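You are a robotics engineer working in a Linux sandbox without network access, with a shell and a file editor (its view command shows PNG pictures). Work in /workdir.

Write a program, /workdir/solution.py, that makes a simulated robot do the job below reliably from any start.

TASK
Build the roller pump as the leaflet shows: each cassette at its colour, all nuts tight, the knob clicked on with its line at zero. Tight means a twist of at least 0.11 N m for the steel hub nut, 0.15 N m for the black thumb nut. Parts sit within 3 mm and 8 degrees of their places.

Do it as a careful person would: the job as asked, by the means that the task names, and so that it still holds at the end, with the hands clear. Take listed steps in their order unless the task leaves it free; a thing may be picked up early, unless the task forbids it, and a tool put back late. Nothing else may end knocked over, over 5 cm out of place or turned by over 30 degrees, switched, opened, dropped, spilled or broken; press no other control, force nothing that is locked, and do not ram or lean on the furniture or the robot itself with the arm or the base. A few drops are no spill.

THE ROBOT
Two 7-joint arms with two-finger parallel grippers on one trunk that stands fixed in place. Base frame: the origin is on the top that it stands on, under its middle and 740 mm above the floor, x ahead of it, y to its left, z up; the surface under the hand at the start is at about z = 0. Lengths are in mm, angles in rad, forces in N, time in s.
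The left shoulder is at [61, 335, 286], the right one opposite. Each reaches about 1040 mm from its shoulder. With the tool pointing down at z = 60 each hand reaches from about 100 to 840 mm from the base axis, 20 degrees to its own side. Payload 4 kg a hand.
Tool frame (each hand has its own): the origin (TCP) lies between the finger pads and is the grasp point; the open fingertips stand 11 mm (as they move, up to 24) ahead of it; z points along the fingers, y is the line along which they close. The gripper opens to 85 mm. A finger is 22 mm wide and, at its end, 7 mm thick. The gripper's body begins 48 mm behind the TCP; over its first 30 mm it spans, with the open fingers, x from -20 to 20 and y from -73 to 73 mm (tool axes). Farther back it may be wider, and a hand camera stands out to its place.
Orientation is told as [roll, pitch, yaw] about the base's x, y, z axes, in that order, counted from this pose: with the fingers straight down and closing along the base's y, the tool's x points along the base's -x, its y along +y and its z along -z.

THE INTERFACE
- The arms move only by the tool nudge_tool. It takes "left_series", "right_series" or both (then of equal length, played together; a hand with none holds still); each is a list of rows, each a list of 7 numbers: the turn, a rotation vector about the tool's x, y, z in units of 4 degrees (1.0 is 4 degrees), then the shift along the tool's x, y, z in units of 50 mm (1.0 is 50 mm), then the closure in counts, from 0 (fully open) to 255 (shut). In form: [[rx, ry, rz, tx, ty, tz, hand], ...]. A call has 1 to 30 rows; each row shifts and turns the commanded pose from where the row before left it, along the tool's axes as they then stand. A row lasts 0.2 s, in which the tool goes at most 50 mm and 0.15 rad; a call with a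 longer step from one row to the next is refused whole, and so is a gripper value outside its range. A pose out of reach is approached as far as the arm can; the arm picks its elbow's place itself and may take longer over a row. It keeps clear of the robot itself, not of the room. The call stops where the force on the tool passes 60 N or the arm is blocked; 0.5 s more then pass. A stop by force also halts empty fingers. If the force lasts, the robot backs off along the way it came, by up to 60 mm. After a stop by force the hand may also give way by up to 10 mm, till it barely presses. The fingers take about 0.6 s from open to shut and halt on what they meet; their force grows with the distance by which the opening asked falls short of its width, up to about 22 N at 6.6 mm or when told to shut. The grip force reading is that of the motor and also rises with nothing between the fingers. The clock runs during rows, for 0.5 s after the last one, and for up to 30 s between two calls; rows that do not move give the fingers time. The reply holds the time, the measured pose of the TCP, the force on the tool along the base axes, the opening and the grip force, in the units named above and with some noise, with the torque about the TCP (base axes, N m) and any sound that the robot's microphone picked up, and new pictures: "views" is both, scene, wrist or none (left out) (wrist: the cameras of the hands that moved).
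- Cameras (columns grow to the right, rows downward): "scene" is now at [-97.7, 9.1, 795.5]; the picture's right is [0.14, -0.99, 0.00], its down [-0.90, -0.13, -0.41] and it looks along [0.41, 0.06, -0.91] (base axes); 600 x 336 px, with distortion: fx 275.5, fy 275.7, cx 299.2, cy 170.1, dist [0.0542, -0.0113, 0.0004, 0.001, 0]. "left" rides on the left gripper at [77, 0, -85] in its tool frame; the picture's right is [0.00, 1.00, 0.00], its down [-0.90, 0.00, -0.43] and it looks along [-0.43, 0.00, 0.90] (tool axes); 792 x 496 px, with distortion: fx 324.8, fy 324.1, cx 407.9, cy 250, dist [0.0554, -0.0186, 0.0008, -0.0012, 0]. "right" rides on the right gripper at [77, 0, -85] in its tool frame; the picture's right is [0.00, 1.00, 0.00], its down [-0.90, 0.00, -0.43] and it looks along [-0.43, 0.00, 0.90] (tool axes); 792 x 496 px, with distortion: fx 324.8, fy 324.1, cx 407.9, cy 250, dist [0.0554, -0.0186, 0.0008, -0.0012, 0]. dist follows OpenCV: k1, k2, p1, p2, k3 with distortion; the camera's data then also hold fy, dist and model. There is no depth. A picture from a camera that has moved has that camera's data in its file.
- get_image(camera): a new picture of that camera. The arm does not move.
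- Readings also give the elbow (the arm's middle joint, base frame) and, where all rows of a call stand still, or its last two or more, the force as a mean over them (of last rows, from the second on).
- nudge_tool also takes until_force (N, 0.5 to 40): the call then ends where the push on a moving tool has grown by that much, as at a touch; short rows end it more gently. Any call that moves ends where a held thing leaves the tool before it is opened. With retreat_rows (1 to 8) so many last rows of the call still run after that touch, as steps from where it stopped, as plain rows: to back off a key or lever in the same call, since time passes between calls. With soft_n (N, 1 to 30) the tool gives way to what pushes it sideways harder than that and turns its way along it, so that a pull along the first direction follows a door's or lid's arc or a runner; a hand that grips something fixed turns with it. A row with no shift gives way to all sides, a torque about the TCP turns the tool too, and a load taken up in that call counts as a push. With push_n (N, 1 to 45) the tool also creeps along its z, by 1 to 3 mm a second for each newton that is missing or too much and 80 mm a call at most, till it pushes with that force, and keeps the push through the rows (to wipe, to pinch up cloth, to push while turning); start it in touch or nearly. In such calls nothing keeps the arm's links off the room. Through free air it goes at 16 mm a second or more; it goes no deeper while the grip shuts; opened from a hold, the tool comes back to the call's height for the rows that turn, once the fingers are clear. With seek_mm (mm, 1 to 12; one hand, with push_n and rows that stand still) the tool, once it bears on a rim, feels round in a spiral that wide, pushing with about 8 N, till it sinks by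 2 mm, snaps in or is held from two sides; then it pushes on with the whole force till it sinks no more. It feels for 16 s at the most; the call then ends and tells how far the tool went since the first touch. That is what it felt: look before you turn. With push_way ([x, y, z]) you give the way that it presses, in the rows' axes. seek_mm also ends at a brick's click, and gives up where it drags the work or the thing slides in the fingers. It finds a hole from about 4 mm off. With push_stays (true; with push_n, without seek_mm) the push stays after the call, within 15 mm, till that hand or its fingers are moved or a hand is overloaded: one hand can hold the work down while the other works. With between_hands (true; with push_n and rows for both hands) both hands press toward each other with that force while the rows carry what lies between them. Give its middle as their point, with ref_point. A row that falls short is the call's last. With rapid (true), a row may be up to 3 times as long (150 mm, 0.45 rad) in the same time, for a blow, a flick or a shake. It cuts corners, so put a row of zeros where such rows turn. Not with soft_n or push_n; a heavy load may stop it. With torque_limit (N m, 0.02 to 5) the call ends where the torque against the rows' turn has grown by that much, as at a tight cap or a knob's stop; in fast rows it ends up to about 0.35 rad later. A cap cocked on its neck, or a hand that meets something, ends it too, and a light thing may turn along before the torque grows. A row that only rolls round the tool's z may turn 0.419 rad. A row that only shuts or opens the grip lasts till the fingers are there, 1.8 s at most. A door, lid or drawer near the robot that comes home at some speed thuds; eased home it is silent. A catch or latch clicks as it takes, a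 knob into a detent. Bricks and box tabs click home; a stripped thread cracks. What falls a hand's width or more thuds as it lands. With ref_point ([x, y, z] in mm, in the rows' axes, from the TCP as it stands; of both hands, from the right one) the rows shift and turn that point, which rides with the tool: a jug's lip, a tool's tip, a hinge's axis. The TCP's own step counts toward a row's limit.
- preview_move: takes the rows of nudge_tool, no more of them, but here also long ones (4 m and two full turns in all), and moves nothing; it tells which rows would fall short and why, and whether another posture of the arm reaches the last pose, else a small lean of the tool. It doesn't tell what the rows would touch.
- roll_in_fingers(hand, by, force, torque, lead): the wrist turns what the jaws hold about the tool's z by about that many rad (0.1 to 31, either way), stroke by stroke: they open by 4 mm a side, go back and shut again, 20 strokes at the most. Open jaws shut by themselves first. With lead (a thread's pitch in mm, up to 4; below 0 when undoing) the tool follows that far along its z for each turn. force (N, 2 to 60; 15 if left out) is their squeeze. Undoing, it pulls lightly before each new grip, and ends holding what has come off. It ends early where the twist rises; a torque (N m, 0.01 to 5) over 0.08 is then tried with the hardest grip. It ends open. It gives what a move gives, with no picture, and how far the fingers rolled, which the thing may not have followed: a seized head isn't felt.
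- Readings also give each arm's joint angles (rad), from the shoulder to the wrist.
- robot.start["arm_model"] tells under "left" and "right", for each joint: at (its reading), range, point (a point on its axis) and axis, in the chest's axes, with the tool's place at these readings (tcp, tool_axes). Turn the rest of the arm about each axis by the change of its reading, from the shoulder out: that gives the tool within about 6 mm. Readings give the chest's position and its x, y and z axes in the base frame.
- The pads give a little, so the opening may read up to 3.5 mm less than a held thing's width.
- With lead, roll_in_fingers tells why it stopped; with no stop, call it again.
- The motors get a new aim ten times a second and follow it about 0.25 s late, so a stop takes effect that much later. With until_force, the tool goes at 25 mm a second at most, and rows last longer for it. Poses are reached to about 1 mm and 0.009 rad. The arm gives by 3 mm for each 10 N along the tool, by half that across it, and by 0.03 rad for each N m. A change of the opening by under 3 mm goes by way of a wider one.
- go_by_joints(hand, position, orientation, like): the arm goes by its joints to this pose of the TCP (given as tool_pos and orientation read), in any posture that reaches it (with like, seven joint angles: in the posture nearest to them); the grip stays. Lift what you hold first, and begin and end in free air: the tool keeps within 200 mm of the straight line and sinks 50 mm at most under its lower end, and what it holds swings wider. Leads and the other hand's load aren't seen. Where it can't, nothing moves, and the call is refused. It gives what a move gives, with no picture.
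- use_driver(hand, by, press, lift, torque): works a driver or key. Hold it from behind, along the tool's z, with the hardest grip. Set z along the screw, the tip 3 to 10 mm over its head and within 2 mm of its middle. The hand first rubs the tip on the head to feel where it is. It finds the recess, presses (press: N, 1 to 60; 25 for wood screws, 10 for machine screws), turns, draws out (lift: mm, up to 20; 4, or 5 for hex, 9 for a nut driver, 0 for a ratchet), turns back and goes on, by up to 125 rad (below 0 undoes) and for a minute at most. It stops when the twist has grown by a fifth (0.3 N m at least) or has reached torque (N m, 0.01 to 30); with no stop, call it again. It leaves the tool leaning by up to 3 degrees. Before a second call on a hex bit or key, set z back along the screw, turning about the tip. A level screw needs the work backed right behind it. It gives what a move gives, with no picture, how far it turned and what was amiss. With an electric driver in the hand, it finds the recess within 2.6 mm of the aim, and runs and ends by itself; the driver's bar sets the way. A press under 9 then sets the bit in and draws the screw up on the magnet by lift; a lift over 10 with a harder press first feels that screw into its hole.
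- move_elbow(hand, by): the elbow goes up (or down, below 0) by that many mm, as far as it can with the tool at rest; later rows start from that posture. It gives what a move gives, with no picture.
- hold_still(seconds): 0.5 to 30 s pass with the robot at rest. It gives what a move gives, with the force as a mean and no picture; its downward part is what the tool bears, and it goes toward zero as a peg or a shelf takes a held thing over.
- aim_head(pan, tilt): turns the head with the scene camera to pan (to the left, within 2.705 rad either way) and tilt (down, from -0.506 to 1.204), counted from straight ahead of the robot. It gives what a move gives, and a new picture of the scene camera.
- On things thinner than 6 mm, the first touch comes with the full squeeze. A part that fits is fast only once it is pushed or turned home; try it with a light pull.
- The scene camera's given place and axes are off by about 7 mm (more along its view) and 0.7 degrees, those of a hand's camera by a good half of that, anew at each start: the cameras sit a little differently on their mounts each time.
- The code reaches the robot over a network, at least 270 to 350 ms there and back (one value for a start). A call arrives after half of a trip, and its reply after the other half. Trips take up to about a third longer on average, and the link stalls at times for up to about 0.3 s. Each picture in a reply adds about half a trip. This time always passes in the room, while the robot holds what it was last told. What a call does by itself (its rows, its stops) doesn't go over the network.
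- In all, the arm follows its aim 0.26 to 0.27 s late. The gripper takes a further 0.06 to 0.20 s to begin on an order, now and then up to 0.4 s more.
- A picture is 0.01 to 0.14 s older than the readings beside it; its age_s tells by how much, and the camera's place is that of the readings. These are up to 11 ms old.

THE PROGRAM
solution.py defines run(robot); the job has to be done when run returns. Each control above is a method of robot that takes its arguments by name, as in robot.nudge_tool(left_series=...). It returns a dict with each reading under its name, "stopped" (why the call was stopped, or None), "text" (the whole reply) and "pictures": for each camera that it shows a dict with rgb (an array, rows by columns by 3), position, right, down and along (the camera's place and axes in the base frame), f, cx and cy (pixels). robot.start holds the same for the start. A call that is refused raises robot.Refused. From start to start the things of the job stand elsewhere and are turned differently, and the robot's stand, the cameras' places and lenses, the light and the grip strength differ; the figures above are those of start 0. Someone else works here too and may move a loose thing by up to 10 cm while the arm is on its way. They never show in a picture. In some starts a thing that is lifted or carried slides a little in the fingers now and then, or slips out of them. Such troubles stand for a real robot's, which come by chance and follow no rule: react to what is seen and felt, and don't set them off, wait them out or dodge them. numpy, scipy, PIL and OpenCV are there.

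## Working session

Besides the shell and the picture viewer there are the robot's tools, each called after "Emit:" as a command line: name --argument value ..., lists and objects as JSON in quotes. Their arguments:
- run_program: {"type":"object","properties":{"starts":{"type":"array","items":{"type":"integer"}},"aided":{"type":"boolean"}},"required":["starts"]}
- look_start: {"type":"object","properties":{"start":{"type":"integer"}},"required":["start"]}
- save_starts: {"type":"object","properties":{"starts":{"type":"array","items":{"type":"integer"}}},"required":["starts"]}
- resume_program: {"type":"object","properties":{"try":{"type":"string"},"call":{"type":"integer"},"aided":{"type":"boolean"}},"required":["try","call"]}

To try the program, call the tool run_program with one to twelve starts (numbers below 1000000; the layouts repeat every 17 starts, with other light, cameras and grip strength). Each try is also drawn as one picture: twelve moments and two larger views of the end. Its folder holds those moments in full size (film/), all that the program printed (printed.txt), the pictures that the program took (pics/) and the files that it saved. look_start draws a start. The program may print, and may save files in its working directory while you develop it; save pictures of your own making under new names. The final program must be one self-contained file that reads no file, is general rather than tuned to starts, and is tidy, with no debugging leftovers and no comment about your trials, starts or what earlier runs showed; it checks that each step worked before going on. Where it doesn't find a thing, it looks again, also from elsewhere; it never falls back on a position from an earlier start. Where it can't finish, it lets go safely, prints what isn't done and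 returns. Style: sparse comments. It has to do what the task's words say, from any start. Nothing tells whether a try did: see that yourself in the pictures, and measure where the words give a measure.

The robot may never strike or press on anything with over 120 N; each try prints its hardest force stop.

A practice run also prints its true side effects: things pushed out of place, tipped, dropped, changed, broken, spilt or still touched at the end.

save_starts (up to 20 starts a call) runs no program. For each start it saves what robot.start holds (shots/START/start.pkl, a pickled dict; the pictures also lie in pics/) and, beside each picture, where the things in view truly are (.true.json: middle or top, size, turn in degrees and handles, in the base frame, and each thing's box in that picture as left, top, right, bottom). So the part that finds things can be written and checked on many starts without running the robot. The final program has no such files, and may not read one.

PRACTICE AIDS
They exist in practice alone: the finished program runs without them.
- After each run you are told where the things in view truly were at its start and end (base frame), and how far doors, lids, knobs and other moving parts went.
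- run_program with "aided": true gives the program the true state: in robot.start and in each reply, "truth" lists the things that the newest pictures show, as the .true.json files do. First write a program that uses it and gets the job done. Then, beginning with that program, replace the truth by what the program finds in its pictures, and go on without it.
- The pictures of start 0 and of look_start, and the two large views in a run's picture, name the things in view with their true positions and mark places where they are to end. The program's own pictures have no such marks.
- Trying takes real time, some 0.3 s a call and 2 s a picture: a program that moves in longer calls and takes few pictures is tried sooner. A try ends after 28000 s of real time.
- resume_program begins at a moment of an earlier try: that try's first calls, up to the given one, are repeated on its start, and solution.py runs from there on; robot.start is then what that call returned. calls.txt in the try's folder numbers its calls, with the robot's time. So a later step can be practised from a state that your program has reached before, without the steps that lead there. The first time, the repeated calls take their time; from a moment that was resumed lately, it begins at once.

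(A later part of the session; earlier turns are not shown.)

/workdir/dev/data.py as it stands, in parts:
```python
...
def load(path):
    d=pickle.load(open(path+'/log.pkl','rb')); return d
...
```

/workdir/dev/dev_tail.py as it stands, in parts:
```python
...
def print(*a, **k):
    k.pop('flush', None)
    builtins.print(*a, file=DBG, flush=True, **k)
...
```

Emit:
run_program --starts '[200,201,202,203,204,205,206,207,208,209,210,211]' --aided false

```text
start 200: the program ran to its end; ended at 1343 s after 452 calls; force stops 0; side effects: none; picture: runs/023_start200/film.png
truly, at the start (base frame, mm): pump rotor middle [274.0, 153.0, 16.0], turned 178.0 degrees; pump roller middle [150.0, 239.0, 9.0], turned -166.0 degrees; pump roller middle [244.0, 239.0, 9.0], turned -41.0 degrees; pump roller middle [197.0, 169.0, 9.0], turned -127.0 degrees; pump roller middle [129.0, 313.0, 9.0], turned 30.0 degrees; rotor plate middle [68.0, 115.0, 7.0], turned 58.0 degrees; blue hose cassette middle [54.0, -178.0, 18.0], turned 12.0 degrees; orange hose cassette middle [167.0, -215.0, 18.0], turned -98.0 degrees; pump guard middle [301.0, -240.0, 16.0], turned -88.0 degrees; steel hub nut middle [338.0, 250.0, 7.0], turned -112.0 degrees; black thumb nut middle [147.0, -332.0, 7.0], turned -111.0 degrees; black thumb nut middle [235.0, -318.0, 7.0], turned 172.0 degrees; speed knob middle [277.0, 290.0, 9.0], turned -151.0 degrees; leaflet middle [454.0, -39.0, 133.0], turned -92.0 degrees; pump drive middle [223.0, 0.0, 54.0], turned -90.0 degrees
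truly, at the end (base frame, mm): pump rotor middle [240.0, 0.0, 77.0], turned -176.0 degrees; pump roller middle [261.0, 2.0, 79.0], turned 159.0 degrees; rotor plate middle [240.0, 1.0, 96.0], turned 4.0 degrees; blue hose cassette middle [240.0, 37.0, 78.0], turned 90.0 degrees; orange hose cassette middle [239.0, -36.0, 78.0], turned -90.0 degrees; pump guard middle [240.0, 0.0, 99.0], turned -90.0 degrees; steel hub nut middle [240.0, 0.0, 110.0], turned -49.0 degrees; black thumb nut middle [240.0, 54.0, 109.0], turned 34.0 degrees; black thumb nut middle [240.0, -54.0, 109.0], turned -44.0 degrees; speed knob middle [174.0, -48.0, 70.0], turned -90.0 degrees; leaflet middle [454.0, -39.0, 133.0], turned -92.0 degrees
Trying again: the left hand was stopped: stopped in row 8 (left hand): the held thing left the tool; the commanded pose is now the measured one
The pump is built.

start 201: the program ran to its end; ended at 1257 s after 400 calls; force stops 0; side effects: none; picture: runs/023_start201/film.png
truly, at the start (base frame, mm): pump rotor middle [126.0, 189.0, 16.0], turned 23.0 degrees; pump roller middle [220.0, 72.0, 9.0], turned 177.0 degrees; pump roller middle [209.0, 230.0, 9.0], turned -70.0 degrees; pump roller middle [193.0, 107.0, 9.0], turned -115.0 degrees; pump roller middle [366.0, 150.0, 9.0], turned -30.0 degrees; rotor plate middle [370.0, 69.0, 7.0], turned -31.0 degrees; blue hose cassette middle [271.0, -251.0, 18.0], turned 86.0 degrees; orange hose cassette middle [170.0, -387.0, 18.0], turned 99.0 degrees; pump guard middle [375.0, -281.0, 16.0], turned -80.0 degrees; steel hub nut middle [478.0, 202.0, 7.0], turned 129.0 degrees; black thumb nut middle [398.0, -394.0, 7.0], turned -145.0 degrees; black thumb nut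 middle [470.0, -394.0, 7.0], turned 6.0 degrees; speed knob middle [360.0, 231.0, 9.0], turned 119.0 degrees; leaflet middle [550.0, -141.0, 133.0], turned -89.0 degrees; pump drive middle [323.0, -100.0, 54.0], turned -90.0 degrees; guard rest middle [375.0, -281.0, 7.0], turned -80.0 degrees
truly, at the end (base frame, mm): pump rotor middle [340.0, -100.0, 77.0], turned 1.0 degrees; pump roller middle [361.0, -100.0, 79.0], turned 57.0 degrees; pump roller middle [319.0, -100.0, 79.0], turned 134.0 degrees; rotor plate middle [340.0, -100.0, 96.0], turned -89.0 degrees; blue hose cassette middle [341.0, -63.0, 78.0], turned 90.0 degrees; orange hose cassette middle [340.0, -137.0, 78.0], turned -90.0 degrees; pump guard middle [340.0, -99.0, 99.0], turned -90.0 degrees; steel hub nut middle [340.0, -100.0, 110.0], turned -165.0 degrees; black thumb nut middle [340.0, -46.0, 109.0], turned 11.0 degrees; black thumb nut middle [340.0, -154.0, 109.0], turned -123.0 degrees; speed knob middle [274.0, -148.0, 70.0], turned -90.0 degrees; leaflet middle [550.0, -141.0, 133.0], turned -89.0 degrees; guard rest middle [375.0, -281.0, 7.0], turned -80.0 degrees
Trying again: the roller is not where it was
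The pump is built.

start 202: the program ran to its end; ended at 1220 s after 380 calls; force stops 0; side effects: none; picture: runs/023_start202/film.png
truly, at the start (base frame, mm): pump rotor middle [371.0, 183.0, 16.0], turned 101.0 degrees; pump roller middle [209.0, 143.0, 9.0], turned 34.0 degrees; pump roller middle [214.0, 295.0, 9.0], turned 137.0 degrees; pump roller middle [169.0, 205.0, 9.0], turned -74.0 degrees; pump roller middle [322.0, 410.0, 9.0], turned -27.0 degrees; rotor plate middle [145.0, 129.0, 7.0], turned 81.0 degrees; blue hose cassette middle [107.0, -70.0, 18.0], turned -109.0 degrees; orange hose cassette middle [111.0, -196.0, 18.0], turned 82.0 degrees; pump guard middle [321.0, -191.0, 16.0], turned -101.0 degrees; steel hub nut middle [339.0, 294.0, 7.0], turned -76.0 degrees; black thumb nut middle [279.0, -366.0, 7.0], turned -136.0 degrees; black thumb nut middle [386.0, -315.0, 7.0], turned -173.0 degrees; speed knob middle [393.0, 261.0, 9.0], turned 153.0 degrees; leaflet middle [531.0, 6.0, 133.0], turned -89.0 degrees; pump drive middle [273.0, 0.0, 54.0], turned -90.0 degrees; guard rest middle [321.0, -191.0, 7.0], turned -101.0 degrees
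truly, at the end (base frame, mm): pump rotor middle [290.0, 0.0, 77.0], turned -2.0 degrees; pump roller middle [311.0, 0.0, 79.0], turned -41.0 degrees; rotor plate middle [290.0, 0.0, 96.0], turned -2.0 degrees; blue hose cassette middle [291.0, 37.0, 78.0], turned 90.0 degrees; orange hose cassette middle [290.0, -37.0, 78.0], turned -90.0 degrees; pump guard middle [290.0, 0.0, 99.0], turned -90.0 degrees; steel hub nut middle [290.0, 0.0, 110.0], turned -27.0 degrees; black thumb nut middle [290.0, -54.0, 109.0], turned -1.0 degrees; black thumb nut middle [291.0, 54.0, 109.0], turned -22.0 degrees; speed knob middle [224.0, -48.0, 70.0], turned -89.0 degrees
The pump is built.

start 203: the program ran to its end; ended at 1310 s after 439 calls; force stops 0; side effects: none; picture: runs/023_start203/film.png
truly, at the start (base frame, mm): pump rotor middle [324.0, 78.0, 16.0], turned -101.0 degrees; pump roller middle [285.0, -35.0, 9.0], turned -96.0 degrees; pump roller middle [250.0, 141.0, 9.0], turned 104.0 degrees; pump roller middle [297.0, -71.0, 9.0], turned 17.0 degrees; pump roller middle [349.0, 195.0, 9.0], turned -98.0 degrees; rotor plate middle [137.0, -115.0, 7.0], turned -119.0 degrees; blue hose cassette middle [240.0, -354.0, 18.0], turned 116.0 degrees; pump guard middle [376.0, -380.0, 16.0], turned -77.0 degrees; steel hub nut middle [361.0, -67.0, 7.0], turned -123.0 degrees; black thumb nut middle [294.0, -535.0, 7.0], turned 81.0 degrees; black thumb nut middle [377.0, -550.0, 7.0], turned 137.0 degrees; speed knob middle [443.0, 151.0, 9.0], turned 33.0 degrees; leaflet middle [556.0, -222.0, 133.0], turned -92.0 degrees; guard rest middle [376.0, -380.0, 7.0], turned -77.0 degrees; pump drive middle [323.0, -200.0, 54.0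], turned -90.0 degrees
truly, at the end (base frame, mm): pump rotor middle [340.0, -201.0, 77.0], turned -177.0 degrees; pump roller middle [320.0, -202.0, 79.0], turned -71.0 degrees; pump roller middle [361.0, -200.0, 79.0], turned -69.0 degrees; rotor plate middle [340.0, -201.0, 96.0], turned -87.0 degrees; blue hose cassette middle [340.0, -164.0, 78.0], turned 90.0 degrees; orange hose cassette middle [339.0, -238.0, 78.0], turned -91.0 degrees; pump guard middle [341.0, -202.0, 99.0], turned 89.0 degrees; steel hub nut middle [340.0, -201.0, 110.0], turned -58.0 degrees; black thumb nut middle [341.0, -147.0, 109.0], turned -121.0 degrees; black thumb nut middle [340.0, -255.0, 109.0], turned -84.0 degrees; speed knob middle [274.0, -248.0, 70.0], turned -91.0 degrees; leaflet middle [556.0, -222.0, 133.0], turned -92.0 degrees; guard rest middle [376.0, -380.0, 7.0], turned -77.0 degrees; pump drive middle [323.0, -201.0, 54.0], turned -91.0 degrees
Trying again: the roller is not where it was
Trying again: the thumb nut does not show well in the fingers
The pump is built.

start 204: the program ran to its end; ended at 1205 s after 373 calls; force stops 0; side effects: none; picture: runs/023_start204/film.png
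truly, at the start (base frame, mm): pump rotor middle [334.0, 426.0, 16.0], turned -30.0 degrees; pump roller middle [223.0, 76.0, 9.0], turned -108.0 degrees; pump roller middle [329.0, 203.0, 9.0], turned 66.0 degrees; pump roller middle [285.0, 274.0, 9.0], turned -23.0 degrees; rotor plate middle [485.0, 399.0, 7.0], turned 79.0 degrees; blue hose cassette middle [162.0, -47.0, 18.0], turned 67.0 degrees; orange hose cassette middle [81.0, -200.0, 18.0], turned 23.0 degrees; pump guard middle [325.0, -184.0, 16.0], turned -72.0 degrees; steel hub nut middle [390.0, 249.0, 7.0], turned 104.0 degrees; black thumb nut middle [347.0, -297.0, 7.0], turned -173.0 degrees; black thumb nut middle [439.0, -359.0, 7.0], turned -42.0 degrees; speed knob middle [507.0, 288.0, 9.0], turned -46.0 degrees; pump drive middle [323.0, 0.0, 54.0], turned -90.0 degrees; leaflet middle [566.0, -59.0, 133.0], turned -94.0 degrees; guard rest middle [325.0, -184.0, 7.0], turned -72.0 degrees
truly, at the end (base frame, mm): pump rotor middle [340.0, -1.0, 77.0], turned -176.0 degrees; pump roller middle [361.0, 1.0, 79.0], turned 102.0 degrees; rotor plate middle [340.0, -1.0, 96.0], turned 3.0 degrees; blue hose cassette middle [341.0, 36.0, 78.0], turned 91.0 degrees; orange hose cassette middle [340.0, -38.0, 78.0], turned -90.0 degrees; pump guard middle [340.0, -1.0, 99.0], turned 90.0 degrees; steel hub nut middle [340.0, -1.0, 110.0], turned 172.0 degrees; black thumb nut middle [340.0, 53.0, 109.0], turned -38.0 degrees; black thumb nut middle [340.0, -55.0, 109.0], turned 77.0 degrees; speed knob middle [274.0, -49.0, 70.0], turned -90.0 degrees; leaflet middle [566.0, -59.0, 133.0], turned -94.0 degrees
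Trying again: the thumb nut is not where it was
The pump is built.

start 205: the program ran to its end; ended at 1268 s after 409 calls; force stops 0; side effects: none; picture: runs/023_start205/film.png
truly, at the start (base frame, mm): pump rotor middle [153.0, 150.0, 16.0], turned -70.0 degrees; pump roller middle [167.0, 65.0, 9.0], turned 126.0 degrees; pump roller middle [89.0, 234.0, 9.0], turned -67.0 degrees; pump roller middle [339.0, 161.0, 9.0], turned 99.0 degrees; pump roller middle [367.0, 197.0, 9.0], turned -90.0 degrees; rotor plate middle [259.0, 88.0, 7.0], turned 123.0 degrees; blue hose cassette middle [199.0, -208.0, 18.0], turned 160.0 degrees; orange hose cassette middle [-10.0, -206.0, 18.0], turned -35.0 degrees; pump guard middle [301.0, -234.0, 16.0], turned -83.0 degrees; steel hub nut middle [345.0, 73.0, 7.0], turned -25.0 degrees; black thumb nut middle [226.0, -330.0, 7.0], turned 168.0 degrees; black thumb nut middle [384.0, -436.0, 7.0], turned -100.0 degrees; speed knob middle [393.0, 336.0, 9.0], turned -11.0 degrees; leaflet middle [535.0, -101.0, 133.0], turned -103.0 degrees; pump drive middle [273.0, -50.0, 54.0], turned -90.0 degrees; guard rest middle [301.0, -234.0, 7.0], turned -83.0 degrees
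truly, at the end (base frame, mm): pump rotor middle [290.0, -50.0, 77.0], turned -86.0 degrees; pump roller middle [310.0, -49.0, 79.0], turned 24.0 degrees; rotor plate middle [290.0, -50.0, 96.0], turned -176.0 degrees; blue hose cassette middle [290.0, -13.0, 78.0], turned 91.0 degrees; orange hose cassette middle [290.0, -87.0, 78.0], turned -90.0 degrees; pump guard middle [290.0, -51.0, 99.0], turned -90.0 degrees; steel hub nut middle [290.0, -50.0, 110.0], turned -50.0 degrees; black thumb nut middle [289.0, -104.0, 109.0], turned -99.0 degrees; black thumb nut middle [290.0, 4.0, 109.0], turned 54.0 degrees; speed knob middle [223.0, -98.0, 70.0], turned -89.0 degrees; leaflet middle [535.0, -101.0, 133.0], turned -103.0 degrees
The pump is built.

start 206: the program ran to its end; ended at 1287 s after 425 calls; force stops 0; side effects: none; picture: runs/023_start206/film.png
truly, at the start (base frame, mm): pump rotor middle [409.0, 125.0, 16.0], turned 89.0 degrees; pump roller middle [356.0, 9.0, 9.0], turned 78.0 degrees; pump roller middle [340.0, 82.0, 9.0], turned -146.0 degrees; pump roller middle [216.0, 79.0, 9.0], turned -40.0 degrees; pump roller middle [384.0, 47.0, 9.0], turned -45.0 degrees; rotor plate middle [254.0, -351.0, 7.0], turned -171.0 degrees; blue hose cassette middle [159.0, -313.0, 18.0], turned 1.0 degrees; pump guard middle [382.0, -367.0, 16.0], turned -94.0 degrees; steel hub nut middle [376.0, -59.0, 7.0], turned 43.0 degrees; black thumb nut middle [285.0, -464.0, 7.0], turned -19.0 degrees; black thumb nut middle [353.0, -515.0, 7.0], turned -114.0 degrees; speed knob middle [483.0, 127.0, 9.0], turned -88.0 degrees; leaflet middle [573.0, -330.0, 133.0], turned -76.0 degrees; pump drive middle [323.0, -200.0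, 54.0], turned -90.0 degrees; guard rest middle [382.0, -367.0, 7.0], turned -94.0 degrees
truly, at the end (base frame, mm): pump rotor middle [340.0, -200.0, 77.0], turned 5.0 degrees; pump roller middle [361.0, -198.0, 79.0], turned 48.0 degrees; rotor plate middle [340.0, -200.0, 96.0], turned -84.0 degrees; blue hose cassette middle [340.0, -164.0, 78.0], turned 90.0 degrees; orange hose cassette middle [340.0, -237.0, 78.0], turned -90.0 degrees; pump guard middle [340.0, -200.0, 99.0], turned 90.0 degrees; steel hub nut middle [340.0, -200.0, 110.0], turned 122.0 degrees; black thumb nut middle [340.0, -254.0, 109.0], turned 122.0 degrees; black thumb nut middle [341.0, -146.0, 109.0], turned 21.0 degrees; speed knob middle [274.0, -248.0, 70.0], turned -90.0 degrees; leaflet middle [573.0, -330.0, 133.0], turned -76.0 degrees; guard rest middle [382.0, -367.0, 7.0], turned -94.0 degrees; pump drive middle [323.0, -200.0, 54.0], turned -90.0 degrees
Trying again: the left hand was stopped: stopped in row 5 (left hand): the held thing left the tool; the commanded pose is now the measured one
The pump is built.

start 207: the program ran to its end; ended at 1296 s after 432 calls; force stops 0; side effects: none; picture: runs/023_start207/film.png
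truly, at the start (base frame, mm): pump rotor middle [369.0, 409.0, 16.0], turned 10.0 degrees; pump roller middle [281.0, 181.0, 9.0], turned -63.0 degrees; pump roller middle [197.0, 294.0, 9.0], turned -71.0 degrees; pump roller middle [217.0, 251.0, 9.0], turned -94.0 degrees; pump roller middle [216.0, 149.0, 9.0], turned -58.0 degrees; rotor plate middle [125.0, 209.0, 7.0], turned 121.0 degrees; blue hose cassette middle [80.0, -125.0, 18.0], turned -137.0 degrees; orange hose cassette middle [196.0, -351.0, 18.0], turned 16.0 degrees; pump guard middle [299.0, -250.0, 16.0], turned -103.0 degrees; steel hub nut middle [384.0, 198.0, 7.0], turned -107.0 degrees; black thumb nut middle [280.0, -356.0, 7.0], turned 165.0 degrees; black thumb nut middle [483.0, -374.0, 7.0], turned -156.0 degrees; speed knob middle [395.0, 253.0, 9.0], turned -18.0 degrees; pump drive middle [323.0, 0.0, 54.0], turned -90.0 degrees; leaflet middle [599.0, -48.0, 133.0], turned -105.0 degrees; guard rest middle [299.0, -250.0, 7.0], turned -103.0 degrees
truly, at the end (base frame, mm): pump rotor middle [340.0, 0.0, 77.0], turned -93.0 degrees; pump roller middle [361.0, -2.0, 79.0], turned -36.0 degrees; pump roller middle [320.0, 1.0, 79.0], turned -58.0 degrees; rotor plate middle [341.0, -1.0, 96.0], turned 86.0 degrees; blue hose cassette middle [340.0, 36.0, 78.0], turned 90.0 degrees; orange hose cassette middle [340.0, -37.0, 78.0], turned -90.0 degrees; pump guard middle [341.0, -1.0, 99.0], turned -90.0 degrees; steel hub nut middle [340.0, 0.0, 110.0], turned 6.0 degrees; black thumb nut middle [340.0, -54.0, 109.0], turned -82.0 degrees; black thumb nut middle [341.0, 54.0, 109.0], turned -14.0 degrees; speed knob middle [274.0, -48.0, 70.0], turned -92.0 degrees; leaflet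 middle [599.0, -48.0, 133.0], turned -105.0 degrees
Trying again: the roller is not where it was
Trying again: no free way for the right hand
Trying again: no free way for the right hand
The pump is built.

start 208: the program ran to its end; ended at 1434 s after 487 calls; force stops 0; side effects: none; picture: runs/023_start208/film.png
truly, at the start (base frame, mm): pump rotor middle [392.0, 178.0, 16.0], turned 116.0 degrees; pump roller middle [307.0, 83.0, 9.0], turned 121.0 degrees; pump roller middle [129.0, 172.0, 9.0], turned -19.0 degrees; pump roller middle [203.0, 44.0, 9.0], turned -119.0 degrees; pump roller middle [318.0, 4.0, 9.0], turned 40.0 degrees; rotor plate middle [128.0, -104.0, 7.0], turned 115.0 degrees; blue hose cassette middle [105.0, -220.0, 18.0], turned -70.0 degrees; orange hose cassette middle [188.0, -351.0, 18.0], turned 78.0 degrees; pump guard middle [341.0, -343.0, 16.0], turned -99.0 degrees; steel hub nut middle [232.0, 4.0, 7.0], turned -96.0 degrees; black thumb nut middle [218.0, -426.0, 7.0], turned -65.0 degrees; black thumb nut middle [488.0, -382.0, 7.0], turned -120.0 degrees; speed knob middle [328.0, 264.0, 9.0], turned 11.0 degrees; leaflet middle [536.0, -110.0, 133.0], turned -101.0 degrees; pump drive middle [273.0, -150.0, 54.0], turned -90.0 degrees; guard rest middle [341.0, -343.0, 7.0], turned -99.0 degrees
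truly, at the end (base frame, mm): pump rotor middle [290.0, -150.0, 77.0], turned 90.0 degrees; pump roller middle [311.0, -150.0, 79.0], turned 168.0 degrees; pump roller middle [269.0, -151.0, 79.0], turned 87.0 degrees; rotor plate middle [290.0, -150.0, 96.0], turned 180.0 degrees; blue hose cassette middle [290.0, -113.0, 78.0], turned 89.0 degrees; orange hose cassette middle [289.0, -186.0, 78.0], turned -90.0 degrees; pump guard middle [290.0, -149.0, 99.0], turned -90.0 degrees; steel hub nut middle [290.0, -150.0, 110.0], turned 44.0 degrees; black thumb nut middle [290.0, -204.0, 109.0], turned 77.0 degrees; black thumb nut middle [290.0, -96.0, 109.0], turned 38.0 degrees; speed knob middle [224.0, -198.0, 70.0], turned -90.0 degrees; leaflet middle [536.0, -110.0, 133.0], turned -101.0 degrees; guard rest middle [341.0, -343.0, 7.0], turned -99.0 degrees
Trying again: the left hand was stopped: stopped in row 11 (left hand): the held thing left the tool; the commanded pose is now the measured one
Trying again: the thumb nut cannot be fitted as it is held
Trying again: the thumb nut does not lie as it seemed to
The pump is built.

start 209: the program ran to its end; ended at 1207 s after 382 calls; force stops 0; side effects: none; picture: runs/023_start209/film.png
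truly, at the start (base frame, mm): pump rotor middle [316.0, 393.0, 16.0], turned -3.0 degrees; pump roller middle [262.0, 220.0, 9.0], turned -4.0 degrees; pump roller middle [207.0, 276.0, 9.0], turned -29.0 degrees; pump roller middle [365.0, 236.0, 9.0], turned 16.0 degrees; pump roller middle [428.0, 324.0, 9.0], turned -175.0 degrees; rotor plate middle [170.0, -25.0, 7.0], turned -132.0 degrees; blue hose cassette middle [49.0, -200.0, 18.0], turned -23.0 degrees; orange hose cassette middle [253.0, -378.0, 18.0], turned 6.0 degrees; pump guard middle [337.0, -199.0, 16.0], turned -76.0 degrees; steel hub nut middle [411.0, 244.0, 7.0], turned 134.0 degrees; black thumb nut middle [392.0, -329.0, 7.0], turned 177.0 degrees; black thumb nut middle [479.0, -412.0, 7.0], turned 144.0 degrees; speed knob middle [486.0, 256.0, 9.0], turned -126.0 degrees; pump drive middle [323.0, 0.0, 54.0], turned -90.0 degrees; leaflet middle [579.0, -91.0, 133.0], turned -72.0 degrees; guard rest middle [337.0, -199.0, 7.0], turned -76.0 degrees
truly, at the end (base frame, mm): pump rotor middle [340.0, 0.0, 77.0], turned -91.0 degrees; pump roller middle [361.0, 0.0, 79.0], turned 32.0 degrees; rotor plate middle [341.0, 0.0, 96.0], turned -90.0 degrees; blue hose cassette middle [340.0, 37.0, 78.0], turned 91.0 degrees; orange hose cassette middle [341.0, -37.0, 78.0], turned -90.0 degrees; pump guard middle [340.0, 0.0, 99.0], turned -90.0 degrees; steel hub nut middle [340.0, 0.0, 110.0], turned -163.0 degrees; black thumb nut middle [340.0, 54.0, 109.0], turned -44.0 degrees; black thumb nut middle [341.0, -54.0, 109.0], turned -90.0 degrees; speed knob middle [275.0, -48.0, 70.0], turned -90.0 degrees; leaflet middle [579.0, -91.0, 133.0], turned -72.0 degrees
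The pump is built.

start 210: the program ran to its end; ended at 1255 s after 395 calls; force stops 0; side effects: none; picture: runs/023_start210/film.png
truly, at the start (base frame, mm): pump rotor middle [300.0, 285.0, 16.0], turned -77.0 degrees; pump roller middle [319.0, 60.0, 9.0], turned -11.0 degrees; pump roller middle [264.0, 73.0, 9.0], turned -42.0 degrees; rotor plate middle [191.0, 0.0, 7.0], turned -137.0 degrees; blue hose cassette middle [174.0, -332.0, 18.0], turned -120.0 degrees; orange hose cassette middle [-6.0, -449.0, 18.0], turned 27.0 degrees; pump guard middle [315.0, -323.0, 16.0], turned -71.0 degrees; steel hub nut middle [402.0, 117.0, 7.0], turned 15.0 degrees; black thumb nut middle [239.0, -511.0, 7.0], turned 41.0 degrees; black thumb nut middle [294.0, -453.0, 7.0], turned 0.0 degrees; speed knob middle [430.0, 212.0, 9.0], turned 178.0 degrees; leaflet middle [506.0, -212.0, 133.0], turned -92.0 degrees; pump drive middle [273.0, -150.0, 54.0], turned -90.0 degrees; guard rest middle [315.0, -323.0, 7.0], turned -71.0 degrees
truly, at the end (base frame, mm): pump rotor middle [290.0, -149.0, 77.0], turned -87.0 degrees; pump roller middle [310.0, -148.0, 79.0], turned 6.0 degrees; rotor plate middle [290.0, -149.0, 96.0], turned -176.0 degrees; blue hose cassette middle [289.0, -112.0, 78.0], turned 91.0 degrees; orange hose cassette middle [289.0, -186.0, 78.0], turned -89.0 degrees; pump guard middle [289.0, -149.0, 99.0], turned 91.0 degrees; steel hub nut middle [290.0, -149.0, 110.0], turned 98.0 degrees; black thumb nut middle [290.0, -203.0, 109.0], turned -163.0 degrees; black thumb nut middle [289.0, -95.0, 109.0], turned 145.0 degrees; speed knob middle [224.0, -198.0, 70.0], turned -89.0 degrees; leaflet middle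 [506.0, -212.0, 133.0], turned -92.0 degrees
The pump is built.

start 211: the program ran to its end; ended at 1284 s after 404 calls; force stops 0; side effects: none; picture: runs/023_start211/film.png
truly, at the start (base frame, mm): pump rotor middle [132.0, 158.0, 16.0], turned -25.0 degrees; pump roller middle [273.0, 229.0, 9.0], turned 14.0 degrees; pump roller middle [274.0, 155.0, 9.0], turned 99.0 degrees; rotor plate middle [386.0, 319.0, 7.0], turned 21.0 degrees; blue hose cassette middle [266.0, -207.0, 18.0], turned 22.0 degrees; orange hose cassette middle [92.0, -210.0, 18.0], turned -24.0 degrees; pump guard middle [405.0, -212.0, 16.0], turned -93.0 degrees; steel hub nut middle [265.0, 115.0, 7.0], turned 119.0 degrees; black thumb nut middle [296.0, -304.0, 7.0], turned 94.0 degrees; black thumb nut middle [486.0, -271.0, 7.0], turned 121.0 degrees; speed knob middle [317.0, 353.0, 9.0], turned 94.0 degrees; pump drive middle [323.0, 0.0, 54.0], turned -90.0 degrees; leaflet middle [547.0, 103.0, 133.0], turned -91.0 degrees; guard rest middle [405.0, -212.0, 7.0], turned -93.0 degrees
truly, at the end (base frame, mm): pump rotor middle [341.0, 0.0, 77.0], turned -89.0 degrees; pump roller middle [320.0, -1.0, 79.0], turned 118.0 degrees; pump roller middle [361.0, 0.0, 79.0], turned -174.0 degrees; rotor plate middle [341.0, 0.0, 96.0], turned 2.0 degrees; blue hose cassette middle [340.0, 37.0, 78.0], turned 90.0 degrees; orange hose cassette middle [341.0, -37.0, 78.0], turned -90.0 degrees; pump guard middle [340.0, -1.0, 99.0], turned -90.0 degrees; steel hub nut middle [340.0, 0.0, 110.0], turned -153.0 degrees; black thumb nut middle [340.0, -54.0, 109.0], turned -170.0 degrees; black thumb nut middle [340.0, 54.0, 109.0], turned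 -112.0 degrees; speed knob middle [274.0, -48.0, 70.0], turned -91.0 degrees; leaflet middle [547.0, 103.0, 133.0], turned -91.0 degrees; guard rest middle [405.0, -212.0, 7.0], turned -93.0 degrees
The pump is built.
```

View /workdir/runs/023_start208/film.png

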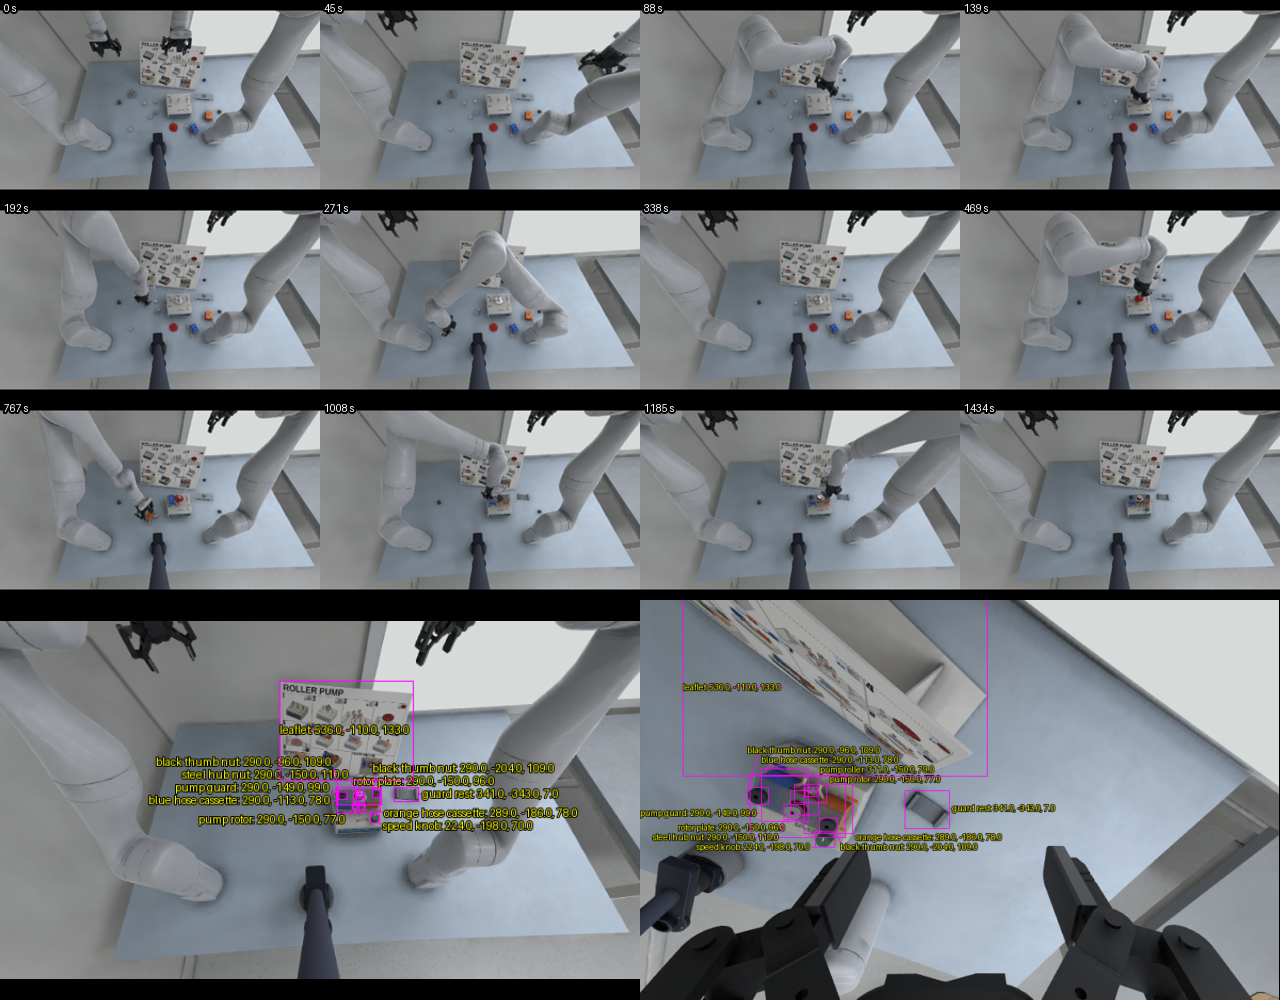

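```bash
cd /workdir/runs; ls 023_start207 023_start207/film; ls 023_start207/pics | wc -l; head -5 023_start207/calls.txt | cut -c1-300; grep -n "roll_in" 023_start207/calls.txt | cut -c1-300; cat 023_start207/printed.txt
```

```text
023_start207:
calls.txt
film
film.png
pics
printed.txt
solution.py

023_start207/film:
00_0s.png
01_43s.png
02_82s.png
03_130s.png
04_187s.png
05_266s.png
06_332s.png
07_462s.png
08_745s.png
09_958s.png
10_1132s.png
11_1296s.png
230
1 4.8 s nudge_tool
2 6.4 s move_elbow
3 9.3 s nudge_tool
4 11.1 s nudge_tool
5 17.4 s nudge_tool
249:249 524.6 s roll_in_fingers
250:250 584.1 s roll_in_fingers
251:251 637.6 s roll_in_fingers
364:364 897.9 s roll_in_fingers
365:365 958.2 s roll_in_fingers
366:366 1012.9 s roll_in_fingers
404:404 1132.2 s roll_in_fingers
405:405 1193.0 s roll_in_fingers
406:406 1247.8 s roll_in_fingers
Trying again: the roller is not where it was
Trying again: no free way for the right hand
Trying again: no free way for the right hand
The pump is built.
```

```bash
cd /workdir/runs; ls 023_start207/pics | tail -6; cat 023_start207/pics/$(ls 023_start207/pics | grep json | tail -1) | head -c 900; echo; cat > /workdir/dev/e1.py <<'EOF'
import sys,glob,json,numpy as np,cv2
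tiles=[]
for d in sorted(glob.glob('/workdir/runs/%s_start*'%sys.argv[1])):
    f=sorted(glob.glob(d+'/pics/*.png'))[-1]
    im=cv2.imread(f)[0:400,160:660].copy()
    cv2.putText(im,d.split('_')[-1]+' '+f.split('/')[-1],(5,18),0,0.6,(0,255,255),2)
    tiles.append(im)
while len(tiles)%4: tiles.append(0*tiles[0])
cv2.imwrite('/tmp/ends_%s.png'%sys.argv[1],np.vstack([np.hstack(tiles[i:i+4]) for i in range(0,len(tiles),4)]))
EOF
python /workdir/dev/e1.py 023
```

```text
476_left.json
476_left.png
481_left.json
481_left.png
486_left.json
486_left.png
{"position": [199.8, -68.0, 264.8], "right": [-0.239, 0.971, 0.001], "down": [0.8752, 0.2149, 0.4333], "along": [0.4206, 0.1045, -0.9012], "f": 324.8, "cx": 407.9, "cy": 250.0, "fy": 324.1, "dist": [0.0554, -0.0186, 0.0008, -0.0012, 0], "model": "radial", "age_s": 0.037}
```

View /tmp/ends_023.png

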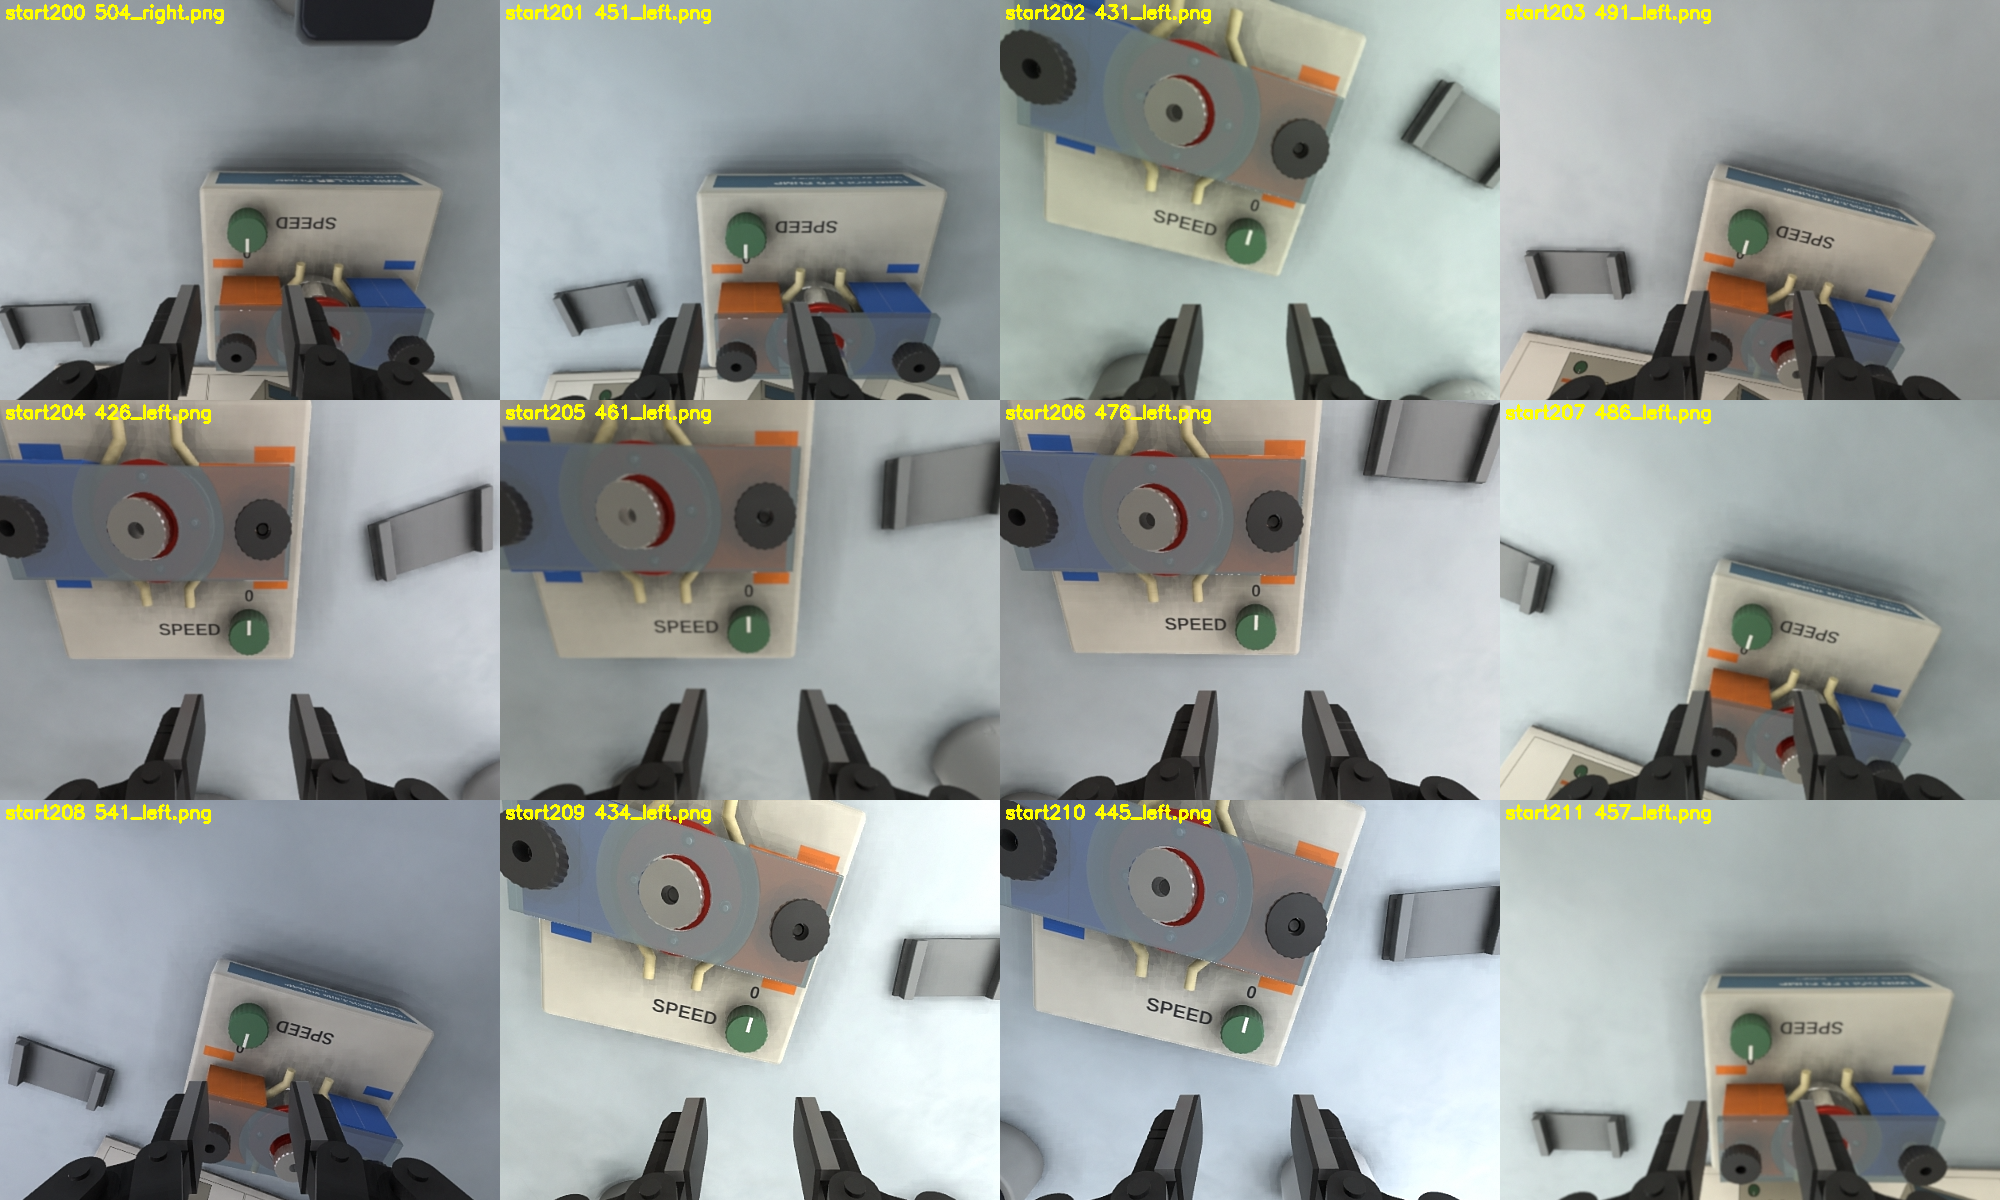

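```bash
cd /workdir/dev; cat > e2.py <<'EOF'
import sys,glob,json,numpy as np,cv2
from scipy.spatial.transform import Rotation
T=np.radians(25.5)
CA=np.array([[0,1,0],[-np.cos(T),0,-np.sin(T)],[-np.sin(T),0,np.cos(T)]]).T
def tcp(j):
    R=np.array([j['right'],j['down'],j['along']]).T@CA.T
    return np.array(j['position'])-R@[77,0,-85],R
def pics(d):
    for f in sorted(glob.glob(d+'/pics/*.json')):
        if 'true' in f or 'scene' in f: continue
        j=json.load(open(f)); yield f,j,*tcp(j)
if __name__=='__main__':
    np.set_printoptions(precision=0,suppress=True)
    out=[]
    for f,j,p,R in pics(sys.argv[1]):
        n=int(f.split('/')[-1][:3])
        if int(sys.argv[2])<=n<=int(sys.argv[3]):
            out.append('%s%s %d,%d,%d l%d'%(n,f.split('_')[-1][0],*p,np.degrees(np.arccos(min(1,-R[2,2])))))
    print(' | '.join(out))
EOF
python e2.py ../runs/023_start207 0 500; echo; python e2.py ../runs/023_start208 340 520
```

```text
0l 388,430,333 l0 | 0r 375,17,340 l0 | 5l 472,256,315 l0 | 8l 242,65,316 l0 | 10l 378,328,316 l0 | 15r 454,-399,313 l0 | 18r 285,-557,314 l0 | 20r 375,-273,315 l0 | 23r 242,-70,314 l0 | 26r 375,-14,150 l0 | 28r 350,37,151 l0 | 34r 298,13,151 l0 | 38l 317,-36,152 l0 | 41l 370,-20,151 l0 | 44l 354,33,153 l0 | 47l 366,407,127 l0 | 49l 368,407,61 l0 | 55l 368,407,21 l0 | 59l 338,-2,156 l0 | 63l 339,-1,133 l0 | 69l 338,0,171 l0 | 72l 280,180,134 l0 | 74l 279,178,50 l0 | 78l 279,178,29 l0 | 81l 359,-3,165 l0 | 89l 360,-1,125 l0 | 95l 360,-1,188 l0 | 99r 214,146,132 l0 | 101r 215,148,49 l0 | 107r 223,168,248 l0 | 109r 277,145,112 l0 | 114r 277,145,112 l0 | 119l 276,144,135 l0 | 121l 276,145,50 l0 | 125l 275,145,29 l0 | 128l 339,19,165 l0 | 136l 340,20,126 l0 | 142l 338,20,189 l0 | 149l 238,268,125 l23 | 151l 209,285,51 l23 | 155l 201,289,31 l23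 | 160l 329,246,57 l23 | 166l 325,248,134 l0 | 168l 325,249,50 l0 | 174l 324,248,29 l0 | 177l 319,0,166 l0 | 185l 316,0,126 l0 | 190l 318,0,189 l0 | 196l 260,228,126 l24 | 198l 229,242,51 l23 | 201l 221,246,32 l23 | 206l 306,173,56 l23 | 212l 296,174,134 l0 | 215l 298,172,52 l0 | 220l 298,174,30 l0 | 223l 337,-22,166 l0 | 231l 337,-22,126 l0 | 236l 338,-21,189 l0 | 240r 124,206,134 l0 | 242r 125,210,45 l0 | 247r 124,208,29 l0 | 250r 341,1,167 l0 | 258r 340,0,141 l0 | 263r 340,0,207 l0 | 266l 383,198,133 l0 | 269l 383,196,47 l0 | 272l 382,196,25 l0 | 275l 339,-2,161 l0 | 282l 339,-2,137 l1 | 296l 338,0,221 l1 | 298l 69,-136,138 l0 | 300l 67,-135,67 l0 | 304l 67,-136,34 l0 | 308l 339,50,171 l0 | 316l 339,49,146 l0 | 321l 339,49,184 l0 | 324r 255,-333,133 l23 | 326r 226,-344,66 l23 | 330r 215,-345,36 l23 | 335r 302,-474,61 l23 | 342r 296,-476,138 l0 | 344r 295,-477,64 l0 | 348r 297,-476,33 l0 | 351r 340,-52,170 l0 | 354r 339,-51,145 l0 | 360r 339,-52,185 l0 | 363l 298,-250,132 l0 | 365l 298,-250,49 l0 | 368l 297,-250,32 l0 | 371l 338,-1,161 l0 | 378l 339,-1,138 l0 | 384l 338,-1,204 l0 | 389r 483,-375,131 l0 | 391r 483,-372,45 l0 | 395r 483,-373,25 l0 | 398r 337,53,162 l0 | 405r 340,53,137 l0 | 419r 340,51,218 l1 | 421r 305,-355,130 l12 | 423r 288,-357,47 l11 | 426r 283,-356,28 l12 | 430r 354,-351,52 l12 | 436r 349,-351,130 l0 | 438r 350,-351,46 l0 | 443r 349,-350,25 l0 | 446r 341,-52,162 l0 | 450r 340,-54,137 l0 | 462r 340,-55,218 l1 | 466l 393,252,132 l0 | 468l 393,250,50 l0 | 473l 393,252,28 l0 | 476l 274,-49,164 l0 | 481l 273,-49,105 l0 | 486l 274,-49,180 l0

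340r 290,-100,184 l0 | 343l 201,-288,134 l24 | 345l 193,-317,67 l23 | 350l 189,-332,37 l23 | 355l 206,57,63 l23 | 362l 205,53,139 l0 | 364l 206,53,66 l0 | 367l 206,52,34 l0 | 370l 289,-196,170 l0 | 373l 289,-199,145 l0 | 380l 286,-198,185 l0 | 384r 339,-341,135 l0 | 386r 339,-342,49 l0 | 390r 340,-344,30 l0 | 393r 289,-147,161 l0 | 399r 289,-150,136 l0 | 405r 289,-149,203 l0 | 407r 486,-380,135 l0 | 409r 489,-383,44 l0 | 414r 487,-382,26 l0 | 417r 287,-95,161 l0 | 422r 281,4,51 l0 | 430l 282,6,132 l0 | 435l 283,13,133 l0 | 437l 283,8,46 l0 | 442l 283,11,27 l0 | 445l 288,-94,163 l0 | 452l 288,-95,140 l0 | 463l 288,-92,221 l1 | 467r 260,-451,124 l24 | 469r 233,-433,48 l24 | 474r 224,-429,28 l23 | 478r 287,-496,51 l23 | 485r 283,-494,132 l0 | 487r 284,-495,45 l0 | 492r 284,-495,26 l0 | 495r 290,-203,161 l0 | 498r 289,-203,138 l0 | 510r 290,-202,218 l0 | 519l 326,267,133 l0
```

```bash
cd /workdir/dev; cp ../solution.py final_v1.py; cat > e3.py <<'EOF'
from e2 import *
tiles=[]
for d in sorted(glob.glob('/workdir/runs/%s_start*'%sys.argv[1])):
    best=None
    for f,j,p,R in pics(d):
        if 183<p[2]<193 and R[2,2]<-0.999:
            im=cv2.imread(f[:-4]+'png'); c=im[150:330,320:500].astype(int)
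            red=((c[...,2]>1.8*c[...,1])&(c[...,2]>60)&(c[...,1]<1.4*c[...,0])).mean(); 
            if red>0.05: break
            best=f,im
    f,im=best
    im=cv2.resize(im[130:330,310:510],(330,330))
    cv2.putText(im,d.split('_')[-1]+' '+f.split('/')[-1][:3],(5,18),0,0.6,(0,255,255),2)
    tiles.append(im)
while len(tiles)%4: tiles.append(0*tiles[0])
cv2.imwrite('/tmp/rollers_%s.png'%sys.argv[1],np.vstack([np.hstack(tiles[i:i+4]) for i in range(0,len(tiles),4)]))
EOF
python e3.py 023
```

```text
(no output)
```

View /tmp/rollers_023.png

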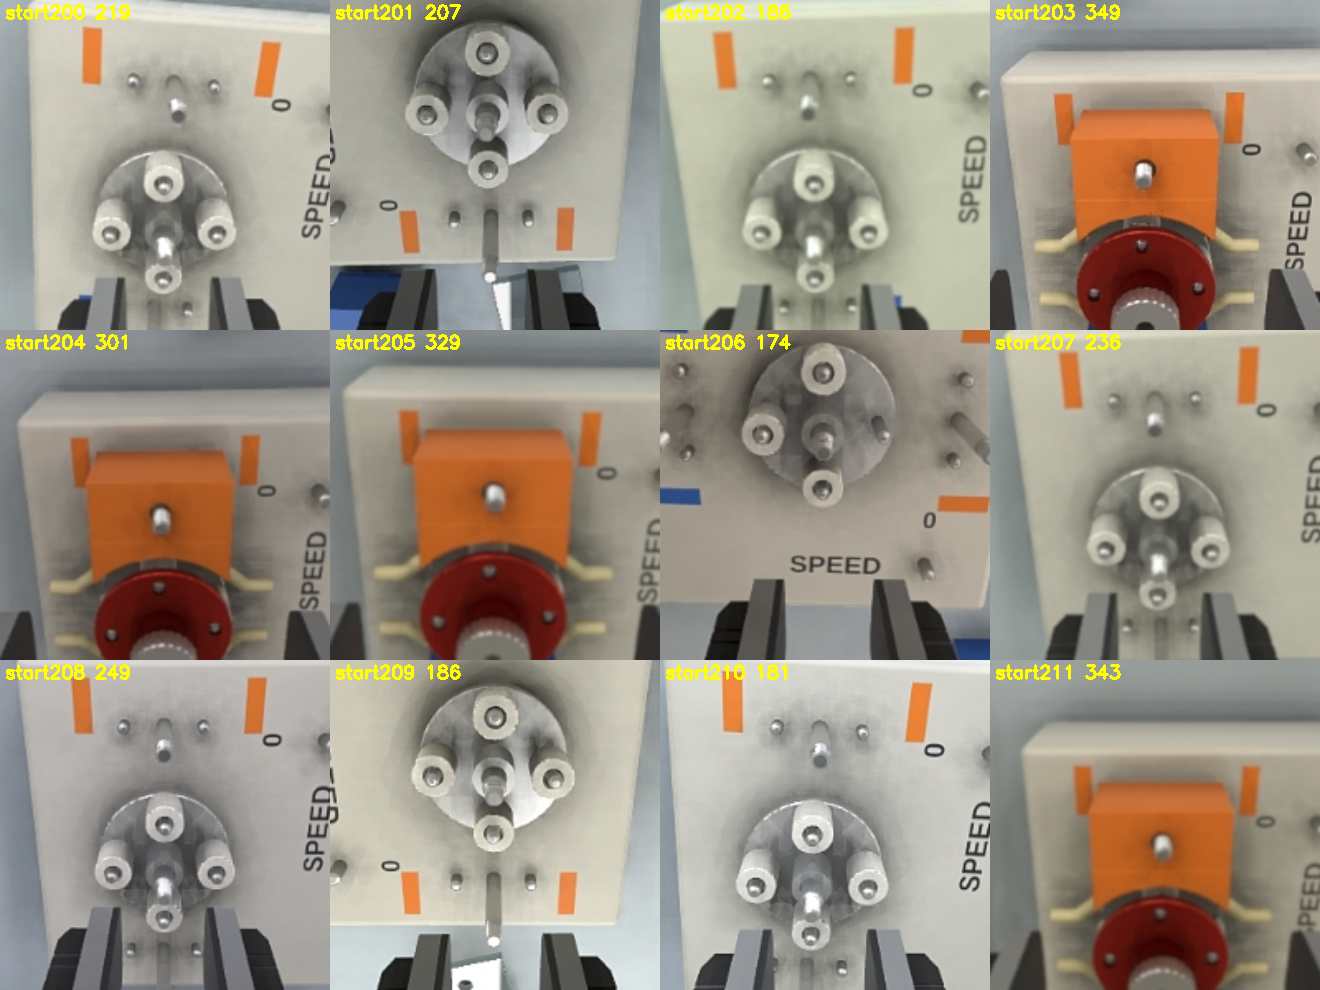

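```bash
cd /workdir/dev; cat > e3.py <<'EOF'
from e2 import *
tiles=[]
for d in sorted(glob.glob('/workdir/runs/%s_start*'%sys.argv[1])):
    if sys.argv[2:] and d[-3:] not in sys.argv[2:]: continue
    best=None
    for f,j,p,R in pics(d):
        if 186.5<p[2]<192 and R[2,2]<-0.999: best=f
        if best and 204<p[2]<210 and R[2,2]<-0.999: break
    im=cv2.resize(cv2.imread(best[:-4]+'png')[120:330,305:515],(240,240))
    cv2.putText(im,d.split('_')[-1]+' '+best.split('/')[-1][:3],(5,18),0,0.6,(0,255,255),2)
    tiles.append(im)
while len(tiles)%6: tiles.append(0*tiles[0])
cv2.imwrite('/tmp/rollers_%s.png'%sys.argv[1],np.vstack([np.hstack(tiles[i:i+6]) for i in range(0,len(tiles),6)]))
EOF
python e3.py 023 203 204 205 206 211
```

```text
(no output)
```

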